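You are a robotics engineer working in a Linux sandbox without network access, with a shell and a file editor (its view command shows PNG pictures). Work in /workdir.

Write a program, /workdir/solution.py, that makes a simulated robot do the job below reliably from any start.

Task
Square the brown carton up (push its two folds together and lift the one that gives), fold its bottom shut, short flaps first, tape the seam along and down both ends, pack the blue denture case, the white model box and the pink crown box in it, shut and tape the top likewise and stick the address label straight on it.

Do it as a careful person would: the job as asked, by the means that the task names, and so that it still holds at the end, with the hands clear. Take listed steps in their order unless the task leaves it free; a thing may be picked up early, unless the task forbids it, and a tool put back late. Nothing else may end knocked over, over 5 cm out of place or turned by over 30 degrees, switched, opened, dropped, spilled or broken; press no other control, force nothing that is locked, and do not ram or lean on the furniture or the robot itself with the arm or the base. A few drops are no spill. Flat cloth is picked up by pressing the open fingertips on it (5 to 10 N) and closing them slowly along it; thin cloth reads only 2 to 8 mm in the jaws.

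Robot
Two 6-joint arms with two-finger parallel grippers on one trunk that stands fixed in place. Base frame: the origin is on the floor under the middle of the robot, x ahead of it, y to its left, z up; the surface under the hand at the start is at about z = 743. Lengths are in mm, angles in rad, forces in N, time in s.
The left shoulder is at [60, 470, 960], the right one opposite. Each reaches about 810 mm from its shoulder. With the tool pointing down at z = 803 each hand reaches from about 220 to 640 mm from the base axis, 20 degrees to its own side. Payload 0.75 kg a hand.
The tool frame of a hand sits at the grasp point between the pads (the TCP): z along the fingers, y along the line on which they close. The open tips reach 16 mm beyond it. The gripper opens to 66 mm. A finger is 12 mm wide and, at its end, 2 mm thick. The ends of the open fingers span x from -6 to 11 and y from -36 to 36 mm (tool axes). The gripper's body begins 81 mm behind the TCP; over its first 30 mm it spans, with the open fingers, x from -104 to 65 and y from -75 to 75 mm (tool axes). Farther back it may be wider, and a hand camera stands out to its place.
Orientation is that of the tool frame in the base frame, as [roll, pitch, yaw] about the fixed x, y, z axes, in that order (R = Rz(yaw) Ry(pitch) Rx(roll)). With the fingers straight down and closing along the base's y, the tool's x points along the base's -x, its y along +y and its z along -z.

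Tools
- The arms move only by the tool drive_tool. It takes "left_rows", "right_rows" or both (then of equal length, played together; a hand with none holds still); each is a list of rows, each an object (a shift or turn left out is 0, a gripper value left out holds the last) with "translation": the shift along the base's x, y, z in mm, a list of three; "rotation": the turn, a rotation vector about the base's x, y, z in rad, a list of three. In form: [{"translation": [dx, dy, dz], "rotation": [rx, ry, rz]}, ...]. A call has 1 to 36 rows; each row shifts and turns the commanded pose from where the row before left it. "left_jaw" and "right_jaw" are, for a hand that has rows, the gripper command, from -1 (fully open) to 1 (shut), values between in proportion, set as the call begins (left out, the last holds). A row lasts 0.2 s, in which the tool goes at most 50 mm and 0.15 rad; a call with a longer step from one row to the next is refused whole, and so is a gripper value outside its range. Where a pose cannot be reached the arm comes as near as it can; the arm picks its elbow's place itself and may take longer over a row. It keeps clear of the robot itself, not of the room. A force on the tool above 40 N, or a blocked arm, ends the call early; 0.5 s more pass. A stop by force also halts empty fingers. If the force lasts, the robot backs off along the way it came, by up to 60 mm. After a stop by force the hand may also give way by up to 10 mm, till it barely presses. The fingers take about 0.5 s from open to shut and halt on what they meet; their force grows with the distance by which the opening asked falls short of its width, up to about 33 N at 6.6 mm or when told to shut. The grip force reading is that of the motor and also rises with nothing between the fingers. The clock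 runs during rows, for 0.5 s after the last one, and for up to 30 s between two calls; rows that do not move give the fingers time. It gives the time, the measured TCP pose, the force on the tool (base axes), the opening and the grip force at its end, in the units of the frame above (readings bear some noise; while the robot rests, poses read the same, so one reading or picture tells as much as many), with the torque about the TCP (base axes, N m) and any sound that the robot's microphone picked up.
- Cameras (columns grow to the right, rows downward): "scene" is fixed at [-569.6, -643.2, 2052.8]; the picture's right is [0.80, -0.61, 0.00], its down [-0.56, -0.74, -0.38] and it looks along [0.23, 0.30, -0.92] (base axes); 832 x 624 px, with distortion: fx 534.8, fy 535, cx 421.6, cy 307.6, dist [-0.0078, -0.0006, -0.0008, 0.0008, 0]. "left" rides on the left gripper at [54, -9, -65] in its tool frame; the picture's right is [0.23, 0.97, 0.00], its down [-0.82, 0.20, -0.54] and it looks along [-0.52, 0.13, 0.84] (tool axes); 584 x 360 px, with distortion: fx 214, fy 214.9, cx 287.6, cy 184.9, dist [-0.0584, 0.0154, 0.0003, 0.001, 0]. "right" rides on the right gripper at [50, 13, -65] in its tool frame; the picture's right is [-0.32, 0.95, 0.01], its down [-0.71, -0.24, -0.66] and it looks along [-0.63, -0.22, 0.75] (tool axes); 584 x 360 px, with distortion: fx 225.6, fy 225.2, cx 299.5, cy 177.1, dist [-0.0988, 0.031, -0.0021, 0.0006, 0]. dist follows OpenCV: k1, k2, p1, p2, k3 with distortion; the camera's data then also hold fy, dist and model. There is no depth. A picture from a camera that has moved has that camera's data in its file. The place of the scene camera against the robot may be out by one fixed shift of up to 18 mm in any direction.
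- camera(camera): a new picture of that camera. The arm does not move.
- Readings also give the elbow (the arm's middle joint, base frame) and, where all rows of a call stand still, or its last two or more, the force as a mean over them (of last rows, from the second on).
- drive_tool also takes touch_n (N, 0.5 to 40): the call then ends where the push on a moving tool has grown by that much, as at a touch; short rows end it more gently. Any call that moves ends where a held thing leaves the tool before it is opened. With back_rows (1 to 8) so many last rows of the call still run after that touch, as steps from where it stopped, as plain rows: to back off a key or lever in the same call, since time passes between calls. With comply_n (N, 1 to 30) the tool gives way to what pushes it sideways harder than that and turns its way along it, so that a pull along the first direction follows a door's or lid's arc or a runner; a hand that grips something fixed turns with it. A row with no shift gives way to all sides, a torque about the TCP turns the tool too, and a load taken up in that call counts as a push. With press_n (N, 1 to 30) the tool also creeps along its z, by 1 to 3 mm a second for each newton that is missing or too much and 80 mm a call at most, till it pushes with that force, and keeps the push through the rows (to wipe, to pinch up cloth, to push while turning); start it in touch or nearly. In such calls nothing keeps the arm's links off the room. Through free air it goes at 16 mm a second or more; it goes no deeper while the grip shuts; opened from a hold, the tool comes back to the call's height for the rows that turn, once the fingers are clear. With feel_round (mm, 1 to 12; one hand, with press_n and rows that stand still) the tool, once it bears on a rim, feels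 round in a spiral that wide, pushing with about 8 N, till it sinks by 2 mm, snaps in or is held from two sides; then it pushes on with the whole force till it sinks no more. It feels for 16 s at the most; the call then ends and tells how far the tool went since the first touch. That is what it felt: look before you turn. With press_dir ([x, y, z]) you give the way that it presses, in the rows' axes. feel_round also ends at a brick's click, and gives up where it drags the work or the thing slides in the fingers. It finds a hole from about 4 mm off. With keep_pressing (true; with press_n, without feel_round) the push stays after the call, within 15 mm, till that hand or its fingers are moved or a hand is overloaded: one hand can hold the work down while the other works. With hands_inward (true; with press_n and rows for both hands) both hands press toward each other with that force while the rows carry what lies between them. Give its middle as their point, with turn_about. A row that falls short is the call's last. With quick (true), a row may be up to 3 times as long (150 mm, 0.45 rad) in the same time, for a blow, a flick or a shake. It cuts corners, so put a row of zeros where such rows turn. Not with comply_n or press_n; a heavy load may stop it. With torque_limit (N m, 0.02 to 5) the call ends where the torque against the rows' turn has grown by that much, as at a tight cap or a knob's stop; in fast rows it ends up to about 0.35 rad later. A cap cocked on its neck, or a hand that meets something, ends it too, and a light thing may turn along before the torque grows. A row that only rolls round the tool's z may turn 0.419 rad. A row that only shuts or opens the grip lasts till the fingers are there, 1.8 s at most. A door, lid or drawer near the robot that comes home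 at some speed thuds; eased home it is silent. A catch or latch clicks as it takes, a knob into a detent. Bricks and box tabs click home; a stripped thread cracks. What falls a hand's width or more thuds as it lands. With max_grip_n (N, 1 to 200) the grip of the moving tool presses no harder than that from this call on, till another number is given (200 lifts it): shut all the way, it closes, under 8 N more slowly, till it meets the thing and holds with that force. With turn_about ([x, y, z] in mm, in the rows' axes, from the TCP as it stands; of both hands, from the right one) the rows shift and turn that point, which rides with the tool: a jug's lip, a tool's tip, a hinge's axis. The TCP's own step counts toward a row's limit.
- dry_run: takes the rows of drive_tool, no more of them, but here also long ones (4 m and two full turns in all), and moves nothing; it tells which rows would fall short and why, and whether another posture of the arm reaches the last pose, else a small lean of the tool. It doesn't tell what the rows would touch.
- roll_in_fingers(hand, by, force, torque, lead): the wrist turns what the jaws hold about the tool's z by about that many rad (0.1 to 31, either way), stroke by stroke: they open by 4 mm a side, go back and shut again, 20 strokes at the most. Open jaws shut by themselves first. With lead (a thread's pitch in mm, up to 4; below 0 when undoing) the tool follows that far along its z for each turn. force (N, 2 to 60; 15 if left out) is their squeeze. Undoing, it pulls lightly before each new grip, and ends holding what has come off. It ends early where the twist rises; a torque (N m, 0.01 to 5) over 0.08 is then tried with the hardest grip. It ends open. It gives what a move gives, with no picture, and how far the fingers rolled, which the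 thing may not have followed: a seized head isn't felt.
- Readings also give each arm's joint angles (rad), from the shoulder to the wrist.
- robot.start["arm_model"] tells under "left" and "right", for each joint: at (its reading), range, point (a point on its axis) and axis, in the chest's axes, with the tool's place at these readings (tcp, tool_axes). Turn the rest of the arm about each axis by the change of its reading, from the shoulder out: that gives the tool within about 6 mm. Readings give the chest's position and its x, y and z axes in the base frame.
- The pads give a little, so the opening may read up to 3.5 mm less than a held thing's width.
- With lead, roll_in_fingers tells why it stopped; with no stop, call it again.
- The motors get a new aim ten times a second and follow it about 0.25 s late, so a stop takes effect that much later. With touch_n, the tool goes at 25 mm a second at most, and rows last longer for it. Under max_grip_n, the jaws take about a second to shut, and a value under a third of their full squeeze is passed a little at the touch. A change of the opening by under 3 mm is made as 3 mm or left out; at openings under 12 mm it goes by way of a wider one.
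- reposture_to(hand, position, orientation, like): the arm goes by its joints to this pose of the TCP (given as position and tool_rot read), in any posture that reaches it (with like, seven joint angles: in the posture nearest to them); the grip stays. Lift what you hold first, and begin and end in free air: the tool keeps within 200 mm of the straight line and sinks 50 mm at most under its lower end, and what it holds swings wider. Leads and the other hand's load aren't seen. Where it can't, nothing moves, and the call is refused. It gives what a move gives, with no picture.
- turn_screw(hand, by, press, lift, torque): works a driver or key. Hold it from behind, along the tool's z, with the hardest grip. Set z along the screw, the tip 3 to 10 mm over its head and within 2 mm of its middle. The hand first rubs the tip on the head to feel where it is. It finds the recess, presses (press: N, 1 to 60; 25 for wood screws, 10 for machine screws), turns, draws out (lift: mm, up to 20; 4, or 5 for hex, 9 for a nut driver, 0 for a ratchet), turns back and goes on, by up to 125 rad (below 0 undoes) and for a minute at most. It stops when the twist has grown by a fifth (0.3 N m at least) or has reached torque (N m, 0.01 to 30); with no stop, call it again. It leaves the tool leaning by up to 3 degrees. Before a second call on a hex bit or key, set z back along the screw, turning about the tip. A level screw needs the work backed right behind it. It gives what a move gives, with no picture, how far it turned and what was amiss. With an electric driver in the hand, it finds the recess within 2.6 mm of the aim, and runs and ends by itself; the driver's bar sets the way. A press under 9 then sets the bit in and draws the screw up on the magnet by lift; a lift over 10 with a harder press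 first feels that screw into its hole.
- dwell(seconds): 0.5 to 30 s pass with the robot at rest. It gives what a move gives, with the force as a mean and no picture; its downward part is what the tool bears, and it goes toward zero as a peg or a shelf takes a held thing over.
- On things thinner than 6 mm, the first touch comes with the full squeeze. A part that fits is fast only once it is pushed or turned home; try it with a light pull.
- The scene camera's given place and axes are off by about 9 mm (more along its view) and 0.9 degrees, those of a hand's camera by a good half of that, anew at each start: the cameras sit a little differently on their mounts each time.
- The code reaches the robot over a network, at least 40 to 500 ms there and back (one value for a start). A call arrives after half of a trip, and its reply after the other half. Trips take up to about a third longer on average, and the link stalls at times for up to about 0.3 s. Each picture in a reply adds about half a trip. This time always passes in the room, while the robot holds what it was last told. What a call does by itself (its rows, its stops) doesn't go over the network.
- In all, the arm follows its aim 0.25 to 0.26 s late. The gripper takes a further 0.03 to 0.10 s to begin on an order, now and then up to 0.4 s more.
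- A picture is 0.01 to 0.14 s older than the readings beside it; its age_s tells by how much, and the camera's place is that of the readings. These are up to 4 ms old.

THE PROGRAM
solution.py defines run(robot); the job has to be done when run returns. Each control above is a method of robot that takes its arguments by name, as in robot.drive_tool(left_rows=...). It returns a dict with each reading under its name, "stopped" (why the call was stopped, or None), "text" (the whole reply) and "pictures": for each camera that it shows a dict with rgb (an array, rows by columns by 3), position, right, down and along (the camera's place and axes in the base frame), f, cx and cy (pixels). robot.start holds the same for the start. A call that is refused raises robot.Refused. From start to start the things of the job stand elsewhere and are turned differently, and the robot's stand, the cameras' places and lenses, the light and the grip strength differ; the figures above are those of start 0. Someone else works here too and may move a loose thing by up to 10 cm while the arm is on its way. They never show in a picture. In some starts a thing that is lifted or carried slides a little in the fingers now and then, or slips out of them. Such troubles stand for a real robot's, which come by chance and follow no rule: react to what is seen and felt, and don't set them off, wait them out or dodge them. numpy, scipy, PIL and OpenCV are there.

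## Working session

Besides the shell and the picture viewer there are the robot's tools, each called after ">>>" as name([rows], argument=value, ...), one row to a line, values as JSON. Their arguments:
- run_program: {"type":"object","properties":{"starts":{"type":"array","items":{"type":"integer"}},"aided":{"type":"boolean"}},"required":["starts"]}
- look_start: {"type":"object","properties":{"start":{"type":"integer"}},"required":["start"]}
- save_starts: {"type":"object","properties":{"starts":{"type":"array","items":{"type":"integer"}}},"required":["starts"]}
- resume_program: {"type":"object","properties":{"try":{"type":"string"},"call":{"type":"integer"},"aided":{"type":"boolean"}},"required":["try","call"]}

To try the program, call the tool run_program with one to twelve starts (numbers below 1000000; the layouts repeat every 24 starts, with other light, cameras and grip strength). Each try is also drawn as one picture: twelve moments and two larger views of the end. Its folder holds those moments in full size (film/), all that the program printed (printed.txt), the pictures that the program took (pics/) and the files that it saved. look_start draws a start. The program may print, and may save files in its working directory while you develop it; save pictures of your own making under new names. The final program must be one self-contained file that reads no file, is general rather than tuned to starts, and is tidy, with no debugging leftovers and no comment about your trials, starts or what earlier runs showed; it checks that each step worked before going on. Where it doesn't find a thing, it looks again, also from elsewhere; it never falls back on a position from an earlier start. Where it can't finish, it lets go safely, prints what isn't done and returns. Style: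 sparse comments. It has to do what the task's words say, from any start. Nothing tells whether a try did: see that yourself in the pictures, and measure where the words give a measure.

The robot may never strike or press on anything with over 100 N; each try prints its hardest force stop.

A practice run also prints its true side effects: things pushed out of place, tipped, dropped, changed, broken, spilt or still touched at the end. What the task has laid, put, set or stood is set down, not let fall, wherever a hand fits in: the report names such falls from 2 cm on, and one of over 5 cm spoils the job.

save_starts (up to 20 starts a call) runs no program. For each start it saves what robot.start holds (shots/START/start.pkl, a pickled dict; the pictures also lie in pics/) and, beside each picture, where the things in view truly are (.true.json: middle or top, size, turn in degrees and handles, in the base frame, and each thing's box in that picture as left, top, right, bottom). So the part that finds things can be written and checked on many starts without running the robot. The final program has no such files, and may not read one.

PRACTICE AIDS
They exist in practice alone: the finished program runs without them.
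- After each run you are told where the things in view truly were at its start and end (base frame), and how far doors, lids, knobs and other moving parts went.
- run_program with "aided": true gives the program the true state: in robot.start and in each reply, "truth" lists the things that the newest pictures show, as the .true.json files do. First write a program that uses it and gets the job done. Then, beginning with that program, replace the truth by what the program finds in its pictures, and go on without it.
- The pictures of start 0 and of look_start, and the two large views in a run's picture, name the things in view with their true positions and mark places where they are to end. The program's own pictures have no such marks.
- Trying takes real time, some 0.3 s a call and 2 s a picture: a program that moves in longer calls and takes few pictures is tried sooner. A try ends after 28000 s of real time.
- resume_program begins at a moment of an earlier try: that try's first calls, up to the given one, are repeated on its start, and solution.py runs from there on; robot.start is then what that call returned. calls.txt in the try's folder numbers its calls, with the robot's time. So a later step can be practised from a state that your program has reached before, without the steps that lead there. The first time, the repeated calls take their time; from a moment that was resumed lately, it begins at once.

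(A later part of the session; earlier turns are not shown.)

```bash
cd /workdir && cp -r src src_dev_089 && cat src/a_geom.py src/b_arm.py
```

```text
"""Sets up a flat carton, tapes its bottom, packs three things, tapes its top and labels it."""
import contextlib
import copy
import itertools
from functools import cached_property

import cv2
import numpy as np
from scipy import ndimage, sparse
from scipy.sparse.csgraph import connected_components, shortest_path
from scipy.spatial import ConvexHull
from scipy.spatial.distance import cdist
from scipy.spatial.transform import Rotation

rad, deg, norm = np.radians, np.degrees, np.linalg.norm


class Failed(Exception):
    """A step did not work out."""


# ---------------------------------------------------------------- geometry

def vec(*v):
    return np.array(v, float)


EX, EY, UP = np.eye(3)
NONE = np.zeros(3)
CORNERS = vec(*itertools.product((-1, 1), repeat=3))


def unit(v):
    v = np.asarray(v, float)
    return v / np.maximum(norm(v, axis=-1, keepdims=True), 1e-12)


def sind(a):
    return np.sin(rad(a))


def cosd(a):
    return np.cos(rad(a))


def wrap(a, period=2 * np.pi):
    return (a + period / 2) % period - period / 2


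def rx(degrees):
    c, s = cosd(degrees), sind(degrees)
    return np.array([[1, 0, 0], [0, c, -s], [0, s, c]])


def ry(degrees):
    c, s = cosd(degrees), sind(degrees)
    return np.array([[c, 0, s], [0, 1, 0], [-s, 0, c]])


def rz(degrees):
    c, s = cosd(degrees), sind(degrees)
    return np.array([[c, -s, 0], [s, c, 0], [0, 0, 1]])


def turn(v):
    return cv2.Rodrigues(np.asarray(v, float))[0]


def turn_of(R):
    return Rotation.from_matrix(R).as_rotvec()


def heading(v):
    return deg(np.arctan2(v[1], v[0]))


class Pose:
    def __init__(self, p=NONE, R=None):
        self.p = np.array(p, float)
        self.R = np.eye(3) if R is None else R

    def __matmul__(self, other):
        if isinstance(other, Pose):
            return Pose(self.p + self.R @ other.p, self.R @ other.R)
        if isinstance(other, Block):
            return type(other)(self @ other.pose, other.size)
        return np.asarray(other, float) @ self.R.T + self.p

    def inv(self):
        return Pose(-self.R.T @ self.p, self.R.T)

    def shifted(self, d):
        return Pose(self.p + d, self.R)

    def raised(self, d):
        return self.shifted(UP * d)

    def ahead(self, d):
        return self.shifted(self.R[:, 2] * d)

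    def toward(self, other, t):
        return Pose(self.p + t * (other.p - self.p), turn(t * turn_of(other.R @ self.R.T)) @ self.R)

    def angle_to(self, other):
        return np.arccos(np.clip(((self.R * other.R).sum() - 1) / 2, -1, 1))

    def steps_to(self, other, step, spin):
        return int(max(norm(other.p - self.p) / step, self.angle_to(other) / spin)) + 1

    @property
    def yaw(self):
        return heading(self.R[:, 0])


class Block:
    def __init__(self, pose, size):
        self.pose, self.size = pose, np.array(size, float)

    @property
    def corners(self):
        return self.pose @ (CORNERS * self.size / 2)

    def distance(self, points):
        d = abs((points - self.pose.p) @ self.pose.R) - self.size / 2
        return norm(np.maximum(d, 0), axis=-1) + np.minimum(d.max(-1), 0)

    def edges(self, step):
        """Samples of the edges: place (in half sizes), direction, and the normal where it is only an outline."""
        return np.array([(np.roll((t, a, b), axis), np.roll(EX, axis), NONE)
                         for axis, length in enumerate(self.size) for a in (-1, 1) for b in (-1, 1)
                         for t in np.linspace(-1, 1, int(length / step) + 2)[1:-1]]).reshape(-1, 3, 3)

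    def crossings(self, eye, rays):
        return (vec(-1, 1)[:, None, None] * (self.size / 2 - 0.2) - eye) / (rays + 1e-9)

    def hides(self, eye, points):
        t = self.crossings((eye - self.pose.p) @ self.pose.R, (points - eye) @ self.pose.R)
        return np.maximum(t.min(0).max(-1), 0) < np.minimum(t.max(0).min(-1), 1)


class Drum(Block):
    def edges(self, step):
        rims = [(R[:, 0] + UP * end, R[:, 1], NONE) for R in map(rz, range(0, 360, 12)) for end in (-1, 1)]
        return np.array(rims + [(R[:, 0] + UP * t, UP, R[:, 0]) for R in map(rz, range(0, 360, 15))
                                for t in np.linspace(-0.8, 0.8, 6)])

    def crossings(self, eye, rays):
        a, b = (rays[:, :2] ** 2).sum(1) + 1e-9, rays[:, :2] @ eye[:2]
        root = np.sqrt(np.maximum(b * b - a * (eye[:2] @ eye[:2] - (0.49 * self.size[0]) ** 2), 0))
        return np.stack([np.array([-b - root, root - b]) / a, super().crossings(eye, rays)[..., 2]], -1)


class Rounded(Block):
    def __init__(self, pose, size, radius):
        super().__init__(pose, size)
        self.radius = radius

    def edges(self, step):
        normals = [vec(0, cosd(a), sind(a)) for a in np.arange(7.5, 360, 15)]
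        core = self.size / 2 - self.radius
        return np.array([((np.roll(np.sign(n) + t * EX, axis) * core + np.roll(n, axis) * self.radius) / self.size * 2,
                          np.roll(EX, axis), np.roll(n, axis))
                         for axis in range(3) for n in normals for t in np.linspace(-1, 1, int(2 * core[axis] / step) + 1)])

    def crossings(self, eye, rays):
        return Block(self.pose, self.size - 0.9 * self.radius).crossings(eye, rays)


class Wedge(Block):
    """A thin plate that tapers toward +x, like the side of the tape gun."""
    starts = vec((-1, -0.38, 0), (0.93, -1, 0), (1, -0.8, 0), (0.13, 0.98, 0), (-1, 1, 0))
    sides = np.roll(starts, -1, 0) - starts

    def edges(self, step):
        return np.array([(start + t * side, unit(side * self.size), NONE) for start, side in zip(self.starts, self.sides)
                         for t in np.linspace(0, 1, int(norm(side * self.size) / 2 / step) + 2)[1:-1]])

    def crossings(self, eye, rays):
        normals = unit(np.cross(self.sides * self.size, UP))
        limits = (normals * (self.starts * self.size / 2 - eye)).sum(1) - vec(1.5, 999)[:, None, None]
        return np.dstack([limits / (rays @ normals.T + 1e-9), super().crossings(eye, rays)])


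def span(low, high):
    return Block(Pose((vec(*low) + high) / 2), vec(*high) - low)


def clearance(balls, things):
    """The least gap between each set of balls (rows of x, y, z, radius) and blocks or other balls."""
    balls = np.asarray(balls)
    flat = balls.reshape(-1, 4)
    gaps = [t.distance(flat[:, :3]) if isinstance(t, Block) else (cdist(flat[:, :3], t[:, :3]) - t[:, 3]).min(1, initial=999)
            for t in things]
    return (np.min(gaps, axis=0) - flat[:, 3]).reshape(balls.shape[:-1]).min(-1)


def carried(pose, balls):
    return np.column_stack([pose @ balls[:, :3], balls[:, 3]])


def filled(poses, step=60, spin=0.35):
    """The poses with further ones between them."""
    out = poses[:1]
    for a, b in zip(poses, poses[1:]):
        n = a.steps_to(b, step, spin)
        out += [a.toward(b, i / n) for i in range(1, n)] + [b]
    return out


def pointing(tilt, bearing=0, roll=0):
    """A tool that points down, tilted toward a bearing, with its camera on the lower side unless rolled."""
    return rz(bearing) @ ry(180 - tilt) @ rz(roll)


def tip_at(point, R, across=2.5):
    return Pose(np.asarray(point, float) - R @ vec(across, 0, 16), R)


# ---------------------------------------------------------------- arms

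UPPER, FORE, HAND, KINK = 305.85, 300.0, 199.7, 0.196
Q_MIN = vec(-3.05, -1.81, 0.33, -3.05, -1.83, -3.05)
Q_MAX = vec(3.05, 1.22, 3.0, 3.05, 2.19, 3.05)
FRICTION = rad([0.2, 0.65, 0.48, 0.15, 0.12, 0.3])
STIFFNESS = vec(55, 265, 227, 100, 150, 15) * 1000
SHOULDER, OPEN = vec(60, 470, 960), 66.0
CAMERA = vec(52, 0, -65)
FINGER = vec((2, 2, 11, 5), (1, 4, 0, 8), (-1, 7, -15, 12), (-12, 11, -35, 13), (6, 11, -35, 13), (-20, 13, -55, 14),
             (8, 13, -55, 14))
PALM = vec(*[(-7, y, -86, 21) for y in range(-56, 57, 28)], (0, 0, -115, 26), (0, 0, -148, 42), (0, 0, -200, 33),
           (52, 0, -78, 18), (-88, 0, -113, 28), (-50, 0, -118, 14))
NO_LOAD = np.zeros((0, 4))
STAND = span((-200, -600, 0), (187, 600, 845))


class Arm:
    """One arm. Poses and joints are true ones: the readings plus the calibrated joint offsets."""

    def __init__(self, name, reading):
        self.name = name
        self.side = 1 if name == 'left' else -1
        self.shoulder = SHOULDER * (1, self.side, 1)
        self.signs = vec(-self.side, 1, 1, -self.side, 1, -self.side)
        self.offset, self.seat, self.eye = np.zeros(6), NONE, Pose()
        self.gap = OPEN
        self.unload()
        self.read(reading)
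        self.sight = reading['pictures'][name]['along'] @ self.raw.R
        self.restart()

    def unload(self):
        self.load, self.weight, self.least_width = NO_LOAD, 0, -1

    def adjust(self, offset, seat, eye):
        shift = seat - self.seat
        self.shoulder, self.raw, self.aim = self.shoulder + shift, self.raw.shifted(shift), self.aim.shifted(shift)
        self.goal_q = self.goal_q + offset - self.offset
        self.offset, self.seat, self.eye = offset, seat, eye

    def chain(self, q):
        a = deg(q)
        base = rz(a[0])
        elbow = self.shoulder + base @ vec(np.sin(q[1] + KINK), 0, np.cos(q[1] + KINK)) * UPPER
        fore = base @ ry(a[1] + a[2]) @ rz(a[3])
        wrist = elbow + fore[:, 2] * FORE
        R = fore @ ry(a[4]) @ rz(a[5])
        points = np.array([self.shoulder, self.shoulder, elbow, wrist, wrist, wrist])
        hinges = np.array([UP, base[:, 1], base[:, 1], fore[:, 2], fore[:, 1], R[:, 2]])
        return Pose(wrist + R[:, 2] * HAND, R), points, hinges

    def fk(self, q):
        return self.chain(q)[0]

    def ik(self, pose, near=None):
        w = pose.p - pose.R[:, 2] * HAND - self.shoulder
        c = (w @ w - UPPER ** 2 - FORE ** 2) / (2 * UPPER * FORE)
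        bend = np.arccos(min(max(c, -1), 1)) - max(c - 1, 0)
        lean = np.arctan2(np.hypot(w[0], w[1]), w[2]) - np.arctan2(FORE * np.sin(bend), UPPER + FORE * np.cos(bend))
        waist = np.arctan2(w[1], w[0])
        M = (rz(deg(waist)) @ ry(deg(lean + bend))).T @ pose.R
        both = [vec(waist, lean - KINK, bend + KINK, np.arctan2(s * M[1, 2], s * M[0, 2]),
                    s * np.arccos(min(max(M[2, 2], -1), 1)), np.arctan2(s * M[2, 1], -s * M[2, 0])) for s in (1, -1)]
        if near is None:
            return both
        return min((near + wrap(q - near) for q in both), key=lambda q: norm(q - near))

    def room(self, q):
        """The least distance of a joint from its limit, of the arm from full stretch, or of the hand from the forearm."""
        folded = max(1.85 - abs(q[4]), np.cos(q[5]) * np.sign(q[4]) + 0.5)
        stretched = 0.76 * (q[2] - KINK) * abs(q[2] - KINK) - 0.05
        return min(np.delete(q - self.offset - Q_MIN, 2).min(), (Q_MAX - q + self.offset).min(), stretched, folded)

    def balls(self, q, gap=None):
        pose, points, _ = self.chain(q)
        finger = FINGER + vec(0, (max(self.gap, self.width) if gap is None else gap) / 2, 0, 0)
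        upper = points[1] + np.arange(4)[:, None] / 4 * (points[2] - points[1])
        fore = points[2] + np.arange(8)[:, None] / 7 * (points[3] - points[2])
        return np.vstack([carried(pose, np.vstack([finger, finger * vec(1, -1, 1, 1), PALM, self.load])),
                          np.column_stack([np.vstack([upper, fore]), np.full(12, 33)])])

    def gaps(self, postures, things, gap=None):
        """The clearance from the things, and from the stand as the robot's own guard reckons it."""
        commanded = np.array([self.balls(q - self.offset, gap)[:2 * len(FINGER) + len(PALM)] for q in postures])
        return np.minimum(clearance([self.balls(q, gap) for q in postures], things),
                          clearance(commanded - (*self.seat, 0), [STAND]) + 3)

    def plan(self, poses, things=(), gap=None):
        """The better way through the poses: its margin (mm) to things, limits and wrist flips, and its postures."""
        poses = filled(poses)
        allowed = [2.5 * a.angle_to(b) + norm(b.p - a.p) / 150 for a, b in zip(poses, poses[1:])]
        found = []
        for q in self.ik(poses[0]):
            track = [q]
            for pose in poses[1:]:
                track.append(self.ik(pose, track[-1]))
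            flip = (abs(np.diff(track, axis=0))[:, 3] - allowed).max(initial=0)
            bent = min(p[4] * np.sign(q[4]) for p in track) if allowed else 1
            margin = min(100 * min(map(self.room, track)), 40 - 60 * flip, 150 * bent - 10)
            found.append((min(margin, 25) - norm(q - self.goal_q), margin, track))
        _, margin, track = max(found, key=lambda f: f[0])
        if margin <= 0:
            return margin - 100, track
        if things:
            margin = min(margin, self.gaps(track, things, gap).min())
        return margin, track

    def sag(self, q):
        pose, points, hinges = self.chain(q)
        hand = pose.R[:, 2] - 0.12 * pose.R[:, 0]
        fore = hand + hinges[3]
        levers = np.array([hand, fore + 2.4 * unit(points[2] - points[1]), fore, hand, hand, hand])
        return rad(vec(0, 0.42, 0.42, 0.47, 0.2, 0.6)) * (np.cross(UP, levers) * hinges).sum(1)

    def give(self, q, force):
        pose, points, hinges = self.chain(q)
        return np.cross(hinges, pose.p - points) @ force / STIFFNESS

    def spring(self, q, force):
        return self.fk(q + self.give(q, force)).p - self.fk(q).p

    def read(self, reading):
        get = lambda key: np.array(reading[f'{self.name}_{key}'], float)
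        self.raw = Pose(get('position') + self.seat, Rotation.from_euler('xyz', get('tool_rot')).as_matrix())
        self.raw_q = np.delete(get('joint angles'), 2) * self.signs
        self.force, self.width = get('wrist_force'), float(get('grip_width'))

    @property
    def q(self):
        return self.raw_q + self.offset

    @property
    def pose(self):
        return self.fk(self.q) @ self.fk(self.raw_q).inv() @ self.raw

    @property
    def goal(self):
        return self.fk(self.goal_q)

    @property
    def lag(self):
        return self.goal.p - self.pose.p

    def restart(self):
        """Takes the arm's place as its goal. While it is adrift, the robot's commanded pose is only a guess."""
        self.aim, self.goal_q, self.adrift = self.fk(self.raw_q - self.sag(self.q)), self.q, True
        self.way, self.trim, self.push = np.zeros(6), np.zeros(6), NONE

    def want(self, q, push):
        """The command that brings the joints to q, with allowance for sag, friction and the wanted push."""
        step = q - self.goal_q
        self.way = np.clip(self.way + (step + self.give(q, push - self.push)) / rad(0.15), -1, 1)
        self.trim *= np.exp(-norm(step[:3]) / 0.6)
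        self.goal_q, self.push = q, push
        extra = self.way * FRICTION + self.trim + self.give(q, push + UP * self.weight) - self.sag(q)
        return np.clip(q - self.offset + extra, Q_MIN - 0.02, Q_MAX + 0.02)

    def row(self, q, push):
        aim = self.fk(self.want(q, push))
        shift, spin = aim.p - self.aim.p, turn_of(aim.R @ self.aim.R.T)
        part = min(1, 49.5 / max(norm(shift), 1e-9), 0.148 / max(norm(spin), 1e-9))
        self.aim = self.aim.toward(aim, part)
        return {'translation': (shift * part).tolist(), 'rotation': (spin * part).tolist()}

    def correct(self):
        miss = self.goal_q - self.q
        far = abs(miss) > rad(vec(0.07, 0.07, 0.1, 0.15, 0.15, 0.4))
        way = np.where(far, np.sign(miss), self.way)
        self.trim += np.where(far, np.clip(miss, -0.05, 0.05), 0) - 0.15 * (way - self.way) * FRICTION
        self.way = way


def between(a, b, fine=1.0):
    """Postures from a (left out) to b, a row apart."""
    d = abs(b - a)
    rows = int(fine * max(d @ vec(600, 600, 450, 150, 200, 0) / 55, d.sum() / 0.2, d.max() / 0.12)) + 1
    return list(np.linspace(a, b, rows + 1)[1:])


class Rig:
    """Moves the two arms and keeps them clear of the known things."""

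    def __init__(self, robot):
        self.robot = robot
        self.left, self.right = self.arms = [Arm(name, robot.start) for name in ('left', 'right')]
        self.stopped, self.heard = None, ''
        self.things = {'stand': [STAND]}

    def other(self, arm):
        return self.right if arm is self.left else self.left

    def free_arms(self):
        return [arm for arm in self.arms if not len(arm.load)]

    def around(self, *but):
        return [thing for name, things in self.things.items() if name not in but for thing in things]

    def obstacles(self, arm):
        other = self.other(arm)
        return self.around() + [other.balls(other.q) * (1, 1, 1, 1.6)]

    def play(self, tracks, pushes=None, gaps=None, hold=0, **options):
        """Runs the arms along lists of postures. Tells whether they got through."""
        pushes, gaps = pushes or {}, gaps or {}
        arms = [a for a in self.arms if a in tracks or a in gaps or a in pushes]
        rows = max([len(t) for t in tracks.values()] + [1]) + hold
        for arm, gap in gaps.items():
            arm.gap = gap
            options[arm.name + '_jaw'] = float(np.clip(1 - 2 * gap / OPEN, -1, 1))
        before = {a: a.push for a in arms}
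        for first in range(0, rows, 36):
            for arm in arms:
                track = tracks.get(arm) or [arm.goal_q]
                change = pushes.get(arm, before[arm]) - before[arm]
                options[arm.name + '_rows'] = [
                    arm.row(track[min(i, len(track) - 1)], before[arm] + change * min(1, (i + 1) / min(3, rows)))
                    for i in range(first, min(first + 36, rows))]
            if not self.note(self.robot.drive_tool(**options), arms):
                return False
        return True

    def note(self, reply, moved):
        short = [arm for arm in moved if f'{arm.name} hand out of reach' in reply['text']]
        self.stopped = reply['stopped'] or ('out of reach' if short else None)
        self.heard += ''.join(line for line in reply['text'].splitlines() if line.startswith('heard'))
        for arm in self.arms:
            arm.read(reply)
        for arm in self.arms if reply['stopped'] else short:
            arm.restart()
        for arm in self.arms:
            if arm.width < arm.least_width:
                arm.unload()
                raise Failed(f'a thing has slipped out of the {arm.name} hand')
        return not self.stopped

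    def move(self, ways, step=35, spin=0.11, tries=3, **options):
        """Takes each arm along straight lines through its poses, in step with the other."""
        ways = {a: [a.goal] + (w if isinstance(w, list) else [w]) for a, w in ways.items()}
        tracks = {a: [] for a in ways}
        for leg in range(1, max(map(len, ways.values()), default=0)):
            ends = {a: w[leg - 1:leg + 1] for a, w in ways.items() if leg < len(w)}
            rows = max(a.steps_to(b, step, spin) for a, b in ends.values())
            for (arm, (a, b)), i in itertools.product(ends.items(), range(rows)):
                last = (tracks[arm] or [arm.goal_q])[-1]
                q = arm.ik(a.toward(b, (i + 1) / rows), last)
                if arm.room(q) < min(-0.04, arm.room(last)):
                    raise Failed(f'the {arm.name} arm does not reach {b.p.round()}')
                tracks[arm].append(q)
        if self.play(tracks, **options):
            return
        if 'left the tool' not in self.stopped or not tries:
            raise Failed(self.stopped)
        self.move({arm: way[-1] for arm, way in ways.items()}, step, spin, tries - 1, **options)

    def route(self, arm, goal):
        """A chain of postures to the goal that stays clear of the things and of the other arm."""
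        things = self.obstacles(arm)
        ends = [arm.goal_q, goal]
        at_ends = arm.gaps(ends, things)

        def free(qs):
            need = np.minimum((at_ends - 3 + 40 * cdist(qs, ends)).min(1), 18)
            return (arm.gaps(qs, things) > need).all() and min(map(arm.room, qs)) > -0.1

        if free(between(*ends, 2)):
            return ends
        random = np.random.default_rng(0)
        nodes = [arm.ik(arm.fk(q).ahead(-back).raised(up), q)
                 for q in ends for back, up in ((0, 70), (0, 160), (70, 0), (70, 90))]
        nodes += [q - vec(0, up, 0, 0, 0, 0) for q in ends + [sum(ends) / 2] for up in (0.15, 0.4)]
        for spread in (0, 0.25, 0.6):
            nodes += [q + spread * (random.normal(size=6) - vec(0, 1, 0, 0, 0, 0)) for q in np.linspace(*ends, 25) if spread]
            usable = ends + [q for q in nodes if free([q])]
            cost, sound = cdist(usable, usable, w=vec(4, 4, 3, 1, 1, 0.5)) + 0.2, set()
            while (before := shortest_path(cost, indices=0, return_predecessors=True)[1])[1] >= 0:
                chain = [1]
                while chain[0]:
                    chain.insert(0, before[chain[0]])
                for i, j in zip(chain, chain[1:]):
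                    if (i, j) not in sound and not free(between(usable[i], usable[j], 2)):
                        cost[i, j] = cost[j, i] = np.inf
                        break
                    sound.add((i, j))
                else:
                    return [usable[i] for i in chain]
        raise Failed(f'no free way for the {arm.name} arm')

    def hop(self, arm, q, splits=3):
        """Takes the arm to a posture by its joints, which also works with a straight wrist or elbow."""
        start = arm.goal_q
        want = arm.want(q, NONE)
        aim = arm.fk(want)
        try:
            reply = self.robot.reposture_to(hand=arm.name, position=aim.p.tolist(),
                                            orientation=Rotation.from_matrix(aim.R).as_euler('xyz').tolist(),
                                            like=np.insert(want * arm.signs, 2, 0).tolist())
        except self.robot.Refused:
            arm.goal_q = start
            if not splits:
                return self.play({arm: between(start, q)})
            return self.hop(arm, (start + q) / 2, splits - 1) and self.hop(arm, q, splits - 1)
        arm.aim, arm.adrift = aim, False
        return self.note(reply, [arm])

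    def go(self, arm, goal, gap=None):
        """Takes an arm through free air to a posture."""
        gaps = {} if gap in (None, arm.gap) else {arm: gap}
        arm.gap = gaps.get(arm, arm.gap)
        for _ in range(3):
            chain = self.route(arm, goal)
            track = chain[:1] + [q for a, b in zip(chain, chain[1:]) for q in between(a, b)]
            for straight, group in itertools.groupby(zip(track, track[1:]), lambda s: any(abs(q[4]) < 0.2 or q[2] < 0.28 for q in s)):
                part = [b for _, b in group]
                if straight:
                    stops = [q for q in part[:-1] if any(np.allclose(q, c) for c in chain)] + part[-1:]
                    through = (not gaps or self.jaws(gaps)) and all(self.hop(arm, q) for q in stops)
                else:
                    through = self.play({arm: part}, pushes={arm: NONE}, gaps=gaps, hold=3 * (bool(gaps) and len(part) < 4))
                gaps = {}
                if not through:
                    break
            if not self.stopped and (arm.adrift or norm(arm.lag) > 15):
                self.hop(arm, goal, 0)
            if norm(arm.pose.p - arm.fk(goal).p) < 25 and abs(arm.q - goal).max() < 0.8 and not self.stopped:
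                return
        raise Failed(f'the {arm.name} arm was held up on its way')

    def reach(self, ways, gap=None):
        """Takes each arm to the first of its poses, in a posture that suits the others."""
        plans = {arm: arm.plan(poses) for arm, poses in ways.items()}
        for arm, (_, track) in plans.items():
            if min(map(arm.room, track)) < -0.03:
                raise Failed(f'the work is out of reach of the {arm.name} arm')
        for arm, (_, track) in plans.items():
            self.go(arm, track[0], gap)

    def lift(self, height, *arms):
        """Raises the hands, and draws them back where they would get out of reach."""
        ways = {}
        for arm in arms or self.arms:
            options = [arm.goal.shifted(height * (UP + k * unit(arm.shoulder - arm.goal.p) * (1, 1, 0))) for k in (0, 0.3, 0.6)]
            options = [arm.ik(pose, arm.goal_q) for pose in options] + [arm.goal_q - vec(0, height / 400, 0, 0, 0, 0)]
            ways[arm] = arm.fk(max(options, key=lambda q: min(arm.room(q), q[4] * np.sign(arm.goal_q[4]) - 0.12, 0.03)))
        self.move(ways, 20, pushes=dict.fromkeys(ways, NONE))

    def back_off(self):
        """Stops pushing, parts empty fingers and raises the hands from wherever they have got to."""
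        for arm in self.arms:
            arm.goal_q, arm.trim = arm.q, np.zeros(6)
        for arm in self.free_arms():
            arm.unload()
        self.play({}, pushes=dict.fromkeys(self.arms, NONE), hold=3, gaps={arm: max(arm.gap, 40) for arm in self.free_arms()})
        self.lift(110)

    def settle(self, *arms, within=1.2, tries=3):
        for _ in range(tries):
            off = [a for a in arms if norm(a.lag) > within or a.pose.angle_to(a.goal) > 0.01 * within]
            if not off:
                break
            for arm in off:
                arm.correct()
            self.play({a: [a.goal_q] for a in off})

    def jaws(self, gaps, hold=3, **options):
        return self.play({}, gaps=gaps, hold=hold, **options)

    def press(self, pushes, hold=2):
        return self.play({}, pushes=pushes, hold=hold)

    def bear_down(self, most):
        """Presses harder until the hands are down at their goals."""
        for _ in range(3):
            high = [arm for arm in self.arms if arm.lag[2] < -1 and arm.push[2] > -most]
            if high and not self.stopped:
                self.press({arm: vec(*arm.push[:2], max(arm.push[2] + arm.lag[2] / arm.spring(arm.goal_q, UP)[2], -most))
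                            for arm in high}, 1)
```

```bash
cd /workdir && cat src/f_bench.py src/y_job.py src/z_dev.py
```

```text
# ---------------------------------------------------------------- the bench

SURVEY = ((330, 400, 1040, 0, 0, 0), (280, 390, 1000, 30, -35, 0), (400, 330, 950, 38, -30, 0), (300, 260, 1000, 10, 0, -50),
          (290, 130, 1060, 5, -10, 0), (230, -30, 1000, 35, -35, 0), (330, 20, 1020, 20, -50, -25), (430, -110, 960, 48, -45, 0),
          (430, -30, 1110, 45, -50, -20), (420, 130, 1050, 15, -85, 0), (570, 200, 1110, 35, -55, 20), (450, 330, 1190, 25, -35, 0),
          (440, 300, 1060, 25, -85, 30), (480, 280, 1180, 60, -50, 175), (400, 180, 1040, 50, -90, 170), (480, -40, 1000, 55, -35, 170),
          (350, 20, 1060, 45, -25, 150), (340, 260, 1050, 45, -10, 160))
AREA = (130, -720), (820, 470)
SURE = 0.4


def distance(arm, points):
    return norm((points - arm.shoulder)[..., :2], axis=-1)


def beyond(value, limit, scale):
    return (np.maximum(value - limit, 0) / scale) ** 2


def choose(options, margin, enough=8, most=60):
    """The first option with enough margin, or else the best one."""
    best = -np.inf, None
    for option in itertools.islice(options, most):
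        best = max(best, (margin(option), option), key=lambda b: b[0])
        if best[0] >= enough:
            break
    return best[::-1]


def straight_edge(depth, inside):
    """The depth at which the points change most sharply from outside to inside, and how many of them do."""
    counts, edges = np.histogram(depth, np.arange(-500, 501, 5), weights=inside - 0.5)
    steps = np.convolve(counts, np.repeat((1, -1), 3), 'valid')
    return edges[steps.argmax() + 3], steps.max()


class Bench(Rig):
    """Knows where the things are and where there is room for them."""

    def __init__(self, robot):
        super().__init__(robot)
        self.carton, self.gun, self.label = Carton(), Gun(), Label()
        self.boxes = [Box('blue denture case', (83, 57, 38), 8, 'blue', 'white', (0.625, 0.425, 0)),
                      Box('white model box', (78, 54, 46), 0, 'white', 'green', (1, 0.3, 0.35)),
                      Box('pink crown box', (45, 37, 25), 4.5, 'pink', 'white', (0.74, 0.415, 0))]
        self.floor, self.space, self.gun_home = BENCH, None, None
        self.things['table'] = [span((0, -1000, 0), (1000, 1000, BENCH + 160)), span((570, -1000, 0), (1000, 1000, BENCH + 290))]

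    def both(self, way):
        """The values of way for the carton's left end (-1) and its right end (1), by arm."""
        return {self.left: way(-1), self.right: way(1)}

    def pictures(self, *arms):
        self.note(self.robot.dwell(seconds=0.5), [])
        return [View(self, arm, self.robot.camera(camera=arm.name)['pictures'][arm.name]) for arm in arms]

    def station(self, arm, x=300, y=480, z=1060, tilt=0, bearing=0, roll=0):
        self.reach({arm: [Pose((x, y * arm.side, z), pointing(tilt, bearing * arm.side, roll * arm.side))]})

    def tour(self, shift):
        views = []
        for arm in self.arms:
            self.station(self.other(arm))
            for station in SURVEY:
                self.station(arm, *station + shift * vec(20, -40, 15, 0, 10, 15))
                views += self.pictures(arm)
        return views

    def survey(self):
        things = [self.carton, self.gun, self.label] + self.boxes
        views = [View(self, arm, self.robot.start['pictures'][arm.name]) for arm in self.arms]
        for attempt in range(2):
            views += self.tour(attempt)
            for gate in (0.2, 0.012):
                cloud = calibrate(self.arms, views, gate)
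            for arm in self.arms:
                balance(arm, views)
            for thing in things:
                if self.accept(thing, *thing.find(views[-2 * len(SURVEY):], AREA, self.floor)) and thing is self.carton:
                    self.floor = thing.x[2]
            missing = [thing.name for thing in things if thing.x is None]
            if not missing:
                break
        else:
            raise Failed('not found: ' + ', '.join(missing))
        self.gun_home = self.gun.x
        self.things['feeder'] = [self.label.feeder]
        self.things['table'] = [span((0, -1000, 0), (1000, 1000, self.floor))]
        cloud = np.column_stack([cloud, np.full(len(cloud), 20)])
        self.things['clutter'] = [cloud[(clearance(cloud[:, None], self.around()) > 0) & (cloud[:, 2] < self.floor + 290)]]
        self.map_table(views)

    def accept(self, thing, x, score):
        if score > SURE:
            self.put(thing, x)
        return score > SURE

    def put(self, thing, x):
        thing.x, self.things[thing.name] = x, thing.blocks(x)

    def map_table(self, views):
        points, bare, seen = grid(*AREA, 5, self.floor), 0, 0
        border = frame(self.carton.x) @ rim_points(195, 140)
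        for view in views:
            tones, inside = view.pick(view.tone, border)
            if inside.mean() > 0.4:
                tone, inside_all = view.pick(cv2.blur(view.tone, (3, 3)), points)
                bare += inside_all & (norm((tone - np.median(tones[inside], axis=0)) / (0.4, 0.14, 0.14), axis=-1) < 1)
                seen += inside_all
        covers = [block for thing in self.boxes + [self.carton, self.gun] for block in self.things[thing.name]]
        bare, covered = bare > 0.35 * seen, np.min([block.distance(points) for block in covers], axis=0) < 12
        free = ndimage.binary_opening(ndimage.binary_closing(bare | covered, iterations=2), iterations=2)
        yaw = max(range(-30, 31), key=lambda a: straight_edge(points[~covered] @ rz(a)[:, 0], bare[~covered])[1])
        for depth in (points @ rz(yaw)[:, 0], points @ -rz(yaw)[:, 1]):
            free &= depth > straight_edge(depth[~covered], bare[~covered])[0]
        self.space = 5 * (ndimage.distance_transform_edt(free) - ndimage.distance_transform_edt(~free))

    def elbow_room(self, points, *but):
        """How far points on the table lie from the things on it."""
        balls = np.concatenate([points + 15 * UP, np.zeros(points.shape[:-1] + (1,))], -1)
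        return clearance(balls[..., None, :], self.around('table', 'clutter', *but))

    def table_room(self, points):
        column, row = np.moveaxis((points[..., :2] - AREA[0]) / 5, -1, 0)
        return ndimage.map_coordinates(self.space, [row, column], order=1, cval=-99)

    def spots(self, cost, yaws, cell=20):
        """Frames on the table, the cheapest first. The cost gets a function that places points in all frames."""
        cells = grid((240, -320), (640, 300), cell, self.floor).reshape(-1, 1, 3)
        costs = np.array([cost(lambda points: cells + np.reshape(points, (-1, 3)) @ rz(yaw).T, yaw) for yaw in yaws])
        for k, i in zip(*np.unravel_index(np.argsort(costs, axis=None), costs.shape)):
            yield Pose(cells[i, 0], rz(yaws[k]))

    def margin(self, ways, *but, gap=None):
        return min(arm.plan(poses, self.around(*but), gap)[0] for arm, poses in ways.items())

    def look(self, target, arms, away, attempt=0, slopes=(58, 48, 38)):
        arms = [arm for arm in arms if distance(arm, target) < 850] or arms[:1]
        for arm in sorted(arms, key=lambda arm: arm.side * arm.pose.p[1]):
            others = self.obstacles(arm)
            bearing = heading(target - arm.shoulder) + arm.side * (0, 35, -30)[attempt % 3]
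            options = (looking(arm, target, bearing + arm.side * b, slope, away + more)
                       for more in (0, 50, 100, 170) for b in (0, 25, -25) for slope in slopes)
            self.reach({arm: [choose(options, lambda pose: arm.plan([pose], others, OPEN)[0], 20)[0]]}, OPEN)
        return self.pictures(*arms)

    def locate(self, thing, arms=None, height=0, away=300, reach=150):
        """Looks at a thing anew, from further sides until it is found."""
        views, place = [], thing.x[:3]
        arms = arms or [min(self.free_arms(), key=lambda arm: distance(arm, place) + norm(arm.pose.p - place))]
        for attempt in range(3):
            views += self.look(place + UP * height, arms, away + 30 * attempt, attempt)
            if len(views) > 1 and self.accept(thing, *thing.find(views, (thing.x - reach, thing.x + reach), self.floor)):
                return views
        raise Failed(f'the {thing.name} is not to be seen')

    def search(self, thing):
        """Looks for a thing near its last place and then all over the table."""
        with contextlib.suppress(Failed):
            return self.locate(thing)
        thing.tumbled = True
        self.things.pop(thing.name, None)
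        views = [view for arm in self.free_arms() for y in (0, 350) for attempt in range(2)
                 for view in self.look(vec(450, y * arm.side, self.floor), [arm], 430, attempt)]
        thing.x = thing.find(views, AREA, self.floor)[0]
        return self.locate(thing)

    def confirm(self, thing, arm):
        """Makes sure from close by that a thing has not been moved."""
        outline = Outline(thing.blocks, thing.x, self.pictures(arm), step=4)
        guesses = [thing.x] + outline.sweep(thing.x, 9, range(-4, 5, 2), 1.5)
        x, share = max((outline.refine(x, (2, 2, 1, 2), (4, 3, 2, 1.5, 1)) for x in guesses), key=lambda f: f[1])
        if not self.accept(thing, x, share - 0.13):
            raise Failed(f'the {thing.name} is not where it was')

    def attempt(self, step):
        """Tells whether the step got through, and takes the hands back if not."""
        try:
            step()
        except Failed as trouble:
            trace('trouble', trouble, [f.name for f in traceback.extract_tb(trouble.__traceback__)[1:]])
            with contextlib.suppress(Failed):
                self.back_off()
            return False
        return True

    def locate_carton(self):
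        return self.locate(self.carton, self.free_arms(), self.carton.middle(self.carton.x).p[2] - self.floor, 370, 300)



# ---------------------------------------------------------------- the job

class Job(Squaring, Folding, Taping, Packing, Labelling):
    def packing_spots(self, arm, reach):
        def cost(placed, yaw):
            gaps = [norm(placed(rim_points(104, 74)) - box.x[:3], axis=-1).min(1) for box in self.boxes]
            return (self.room_cost(placed, yaw, 5) + ((distance(arm, placed(NONE)[:, 0]) - reach) / 14) ** 2
                    + sum(beyond(-gap, -100, 20) for gap in gaps))
        return (spot for spot in self.spots(cost, YAWS[::2]) if distance(arm, spot.p) < 585)

    def work_margin(self, rim):
        return min([self.margin(ways, 'carton') for ways in self.folding_ways(rim)]
                   + [self.margin(ways, 'carton', self.gun.name) for ways in self.taping_ways(rim)])

    def clear_space(self):
        """Moves aside a box that leaves the carton no spot within easy reach of both hands."""
        margin = lambda spot: min(self.work_margin(spot.raised(HEIGHT + FLAP)), self.standing_room(spot) - 20,
                                  self.lifting_margin(self.carton.turned(spot), spot) + 10)
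        for _ in range(3):
            boxes = {box.name: self.things.pop(box.name) for box in self.boxes}
            best, cleared = choose(self.work_spots(), margin, 18, 30)
            self.things.update(boxes)
            if choose(self.work_spots(), margin, 13, 30)[1] >= min(cleared - 5, 13):
                return
            wanted = [Block(best, (LENGTH + 100, WIDTH, 200))]
            box = choose(sorted(self.boxes, key=lambda b: wanted[0].distance(b.x[:3])), lambda b: self.plan_fetching(b)[0][0], 4)[0]
            if not self.attempt(lambda: self.move_box(box, self.left, wanted, lambda spot: wanted[0].distance(spot.p) - 70)):
                self.recover(box)

    def turn(self, spots, later):
        for gap in (CLAMP, 26, 46, CLAMP):
            if self.carton.x[4] > SKEW and self.carton.lying:
                self.square()
            self.slide_for(self.turning_spots, lambda spot: 3 * self.lifting_margin(self.carton, spot), (0, -15))
            if self.turn_over(spots(), later, gap):
                return
        raise Failed('the carton does not turn over')

    def stand_on_top(self):
        self.turn(self.work_spots, lambda spot: self.work_margin(spot.raised(HEIGHT + FLAP)) / 2)

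    def lay_on_side(self):
        self.turn(lambda: self.turning_spots(flaps=45), lambda spot: self.plan_turn(self.carton.turned(spot), spot)[1])

    def stand_upright(self):
        def fetching(blocks):
            lying, self.things['carton'] = self.things['carton'], blocks
            margins = [self.plan_fetching(box)[0][0] for box in self.boxes]
            self.things['carton'] = lying
            return vec(*margins)

        def later(spot):
            upright, margin = self.carton.turned(spot), self.standing_room(spot) - 12
            return margin if margin < 0 else min(margin, 10 + min(fetching(upright.blocks(upright.x)) - unhindered))

        unhindered = fetching([])
        self.turn(lambda: itertools.chain(itertools.islice(self.packing_spots(self.left, 565), 12),
                                          self.packing_spots(self.right, 415)), later)

    def keep_in_reach(self):
        """Slides the carton to where both hands can fold, tape and label it."""
        def margin(spot):
            rim = spot.raised(self.carton.rim.p[2] - self.floor)
            return min(self.work_margin(rim), 2 * self.plan_label(rim)[1] + 2 if self.packed else 99)
        self.slide_for(self.work_spots, margin, (6, 2, 0))

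    def finish(self):
        """Puts down what the hands still hold and takes them clear."""
        if len(self.right.load) and not self.in_hand:
            self.put_gun_away()
        for box in self.boxes:
            self.put_back(box)
        for arm in self.arms:
            self.attempt(lambda: self.station(arm))
        self.attempt(lambda: self.jaws(self.both(lambda e: OPEN)))


def run(robot):
    job = Job(robot)
    stages = [('find the things', job.survey), ('square the carton up', job.clear_space, job.square),
              ('fold the bottom shut', job.stand_on_top, job.keep_in_reach, job.fold_flaps), ('tape the bottom', job.keep_in_reach, job.tape),
              ('pack the three things', job.lay_on_side, job.stand_upright, job.pack),
              ('fold the top shut', job.keep_in_reach, job.fold_flaps), ('tape the top', job.keep_in_reach, job.tape),
              ('stick the label on', job.stick_label)]
    try:
        while stages:
            for step in stages[0][1:]:
                step()
            del stages[0]
    except (Failed, robot.Refused) as trouble:
        print(f'Stopped: {trouble}. Not done: {", ".join(stage[0] for stage in stages)}.')
    job.finish()
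import pickle, time, os, sys, traceback
np.set_printoptions(precision=1, suppress=True, linewidth=170)
class Spy:
    def __init__(s, robot, n=0, T=None):
        s.r = robot; s.start = robot.start; s.Refused = robot.Refused; s.n = n; s.T = T or {}; s.now = {}; s.fresh = set(); s.t0 = time.time()
        s.note(robot.start); s.last = robot.start; s.file = open('log.txt', 'w')
    def note(s, o):
        if o.get('truth') is not None:
            s.now = {t['name']: t for t in o['truth']}; s.T.update(s.now); s.fresh |= set(s.now)
    def log(s, *a): print('#%d' % s.n, *a, file=s.file, flush=True)
    def __getattr__(s, name):
        if name.startswith('__'): raise AttributeError(name)
        def f(**kw):
            s.n += 1
            try: o = getattr(s.r, name)(**kw)
            except s.Refused as e:
                s.log('REFUSED', name, e); raise
            s.note(o)
            if name in ('drive_tool', 'reposture_to'):
                s.last = o; s.fresh = set()
                extra = [l for l in o['text'].split('\n') if l and not l.startswith(('left_', 'right_', 'left joints', 'right joints', 'chest', 'time', 'stops so far'))]
                if extra: s.log('  ', ' | '.join(extra)[:200])
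            return o
        return f
    def state(s):
        out = []
        for n, t in s.now.items():
            if 'carton' in n and 'leaflet' not in n and 'inside' not in n and t.get('size', [0])[0] < 250:
                n = ''.join('k' if w == 'back' else w[0] for w in n.split()[2:] if w != 'flap') or 'C'
                if n in ('kw', 'rw') or abs(t.get('now', 9)) < 2: continue
                out.append('%s=%d' % (n, t['now']) if 'now' in t else '%s=%s y%d t%d' % (n, [int(v) for v in t['centre']], t['yaw'], t['tilt']))
        return ' '.join(sorted(out))
class Pk(pickle.Pickler):
    def persistent_id(s, o):
        if isinstance(o, type) and globals().get(o.__name__) is o and o is not Rotation: return o.__name__
        if isinstance(o, Spy): return '@robot'
class Un(pickle.Unpickler):
    def persistent_load(s, n): return globals().get('spy') if n == '@robot' else globals()[n]
def dump(o, name):
    with open(name, 'wb') as f: Pk(f, 4).dump(o)
def undump(name):
    o = Un(open(name, 'rb')).load(); job = o[0] if isinstance(o, tuple) else o
    if isinstance(job, Job) and not hasattr(job, 'gun_home'):
        job.gun_home, job.in_hand = job.gun.x, None; job.packed = {b: vec(39 * s, 0, 0) for b, s in getattr(job, 'packed', {}).items()}
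        for a in job.arms: a.least_width = -1
        for b, (s, r, p, d) in zip(job.boxes, (((83,57,38),8,(.625,.425,0),(3,4,2)),((78,54,46),0,(1,.3,.35),0),((45,37,25),4.5,(.74,.415,0),(0,1,2)))):
            b.size, b.radius, b.patch, b.tumbled, b.upright = vec(*s), r, p, False, True; b.x[4:] += d
    if isinstance(job, Job) and job.gun.x is not None and len(job.gun.x) == 4:
        job.gun.x = vec(*job.gun.x, 0, 0); job.gun_home = job.gun.x if job.gun_home is None else vec(*job.gun_home[:4], 0, 0)
        if hasattr(job, 'held'): job.held.x = job.held.x - vec(0, 0, 4 * ('x' in job.held.__dict__), 0, 0, 0)
    if isinstance(job, Job):
        for a in job.arms: a.__dict__.setdefault('adrift', False)
    return o
def trace(*a):
    if 'spy' not in globals(): return print(*a)
    if a[0] == 'bare': a = ('bare', *['%d..%d' % (g[0], g[-1]) for g in np.split(a[1], np.flatnonzero(np.diff(a[1]) > 4) + 1) if len(g)])
    spy.log('>', *a)
    if a[0] == 'FAILED': print(spy.n, *a)
View.__getstate__ = lambda s: {k: v for k, v in s.__dict__.items() if k not in ('tone', 'lines', 'features')}
def instrument():
    acc, pic = Bench.accept, Bench.pictures
    def accept(s, thing, x, score):
        if s.space is not None or score < .5: trace('see', thing.name.split()[0], ' '.join('%.0f' % v for v in x), '%.2f' % score, spy.state() if thing is s.carton else [(t['centre'], t['yaw']) for n, t in spy.now.items() if n.endswith(thing.name)])
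        return acc(s, thing, x, score)
    def pictures(s, *arms):
        v = pic(s, *arms); spy.now = {k: spy.T[k] for k in spy.fresh}
        if s.space is not None: dump((s, v, spy.now), 'v%d.pkl' % spy.n)
        return v
    note0 = Rig.note; map0 = Bench.map_table
    Bench.map_table = lambda s, views: (dump((s, views, spy.T, None), 'views.pkl'), map0(s, views))
    def note(s, reply, moved):
        goals = {a: a.goal for a in moved}; push = {a: a.push for a in moved}; ok = note0(s, reply, moved)
        if moved and s.space is not None:
            C = frame(s.carton.x) if s.carton.lying else s.carton.rim; I = lambda v: ','.join('%.0f' % k for k in v)
            at = [f for f in traceback.extract_stack() if f.name not in Rig.__dict__ and f.name[0] != '<'][-1]
            spy.log('%s:%d' % (at.name, at.lineno), *['%s tip %s lag %s push %s F %s w%.0f' % (a.name[0].upper(), I(C.inv() @ (a.pose @ (2.5, 0, 16))), I(C.R.T @ (goals[a].p - a.pose.p)), I(C.R.T @ push[a]), I(C.R.T @ a.force), a.width) for a in moved])
        return ok
    Bench.accept, Bench.pictures, Rig.note = accept, pictures, note
    guide0 = Taping.guide
    def guide(s, rim, stops, *a, **k):
        heard = guide0(s, rim, stops, *a, **k)
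        g, w = spy.now.get('red tape gun'), spy.now.get('brown carton') or spy.T.get('brown carton')
        if g and w and stops[-1] is not SHOWN:
            n = rz(w['yaw'])[:, 1]; n = n * np.sign(n @ rim.R[:, 1]); mid = vec(*w['centre']); mid = mid - n * 72 * np.sign((mid - rim.p) @ n)
            c, h = (vec(*g['centre']) - mid) @ n, (vec(*g['handles'][0]) - mid) @ n
            model = s.carton.rim.inv() @ (s.right.pose @ s.held.grip(s.held.x).inv())
            e = np.cross(n, UP); cx, hx = (vec(*g['centre']) - mid) @ e, (vec(*g['handles'][0]) - mid) @ e
            a = np.arctan2(cx - hx, g['handles'][0][2] - g['centre'][2]) + np.arctan2(17, 93)
            heard_ = 'x %.0f z %.0f ' % (cx + 143 * np.sin(a) + 53 * np.cos(a), g['centre'][2] - w['centre'][2] - 45.5 - 143 * np.cos(a) + 53 * np.sin(a))
            spy.log('> roller', np.round(stops[-1]).astype(int), 'aim %.0f model %.0f true y %.0f tilt %d w %.1f' % ((s.carton.rim.inv() @ rim.p)[1], model.p[1], c + (c - h) * 1.54, g['tilt'], s.right.width), true_grip(s)[5:14], heard_, heard[7:])
        return heard
    Taping.guide = guide
def dev(robot, steps, state=None):
    global spy
    spy = Spy(robot); instrument()
    if state: job, spy.n, spy.T = undump('/workdir/runs/%s.pkl' % state)
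    else: job = Job(spy)
    for step in steps.split():
        try: eval('job.' + step + '()' * ('(' not in step))
        except Failed as e: trace('FAILED', step, e, [f.name + ':%d' % f.lineno for f in traceback.extract_tb(e.__traceback__)[2:]]); dump((job, spy.n, spy.T), 'fail.pkl'); break
        dump((job, spy.n, spy.T), '%d.pkl' % spy.n); trace('==', step, 'cpu %.0f' % time.process_time())
    return job
def true_grip(job):
    t = spy.now.get('red tape gun') if 'spy' in globals() else None
    if not t: return ''
    c, h = job.right.pose.inv() @ vec(*t['centre']), job.right.pose.inv() @ vec(*t['handles'][0]); d = c - h
    return 'true swing %.0f pry %.0f h %s' % (deg(np.arctan2(d[2], -d[0])), deg(np.arcsin(d[1] / norm(d)) - np.arctan2(17, 93)), h.round())
```

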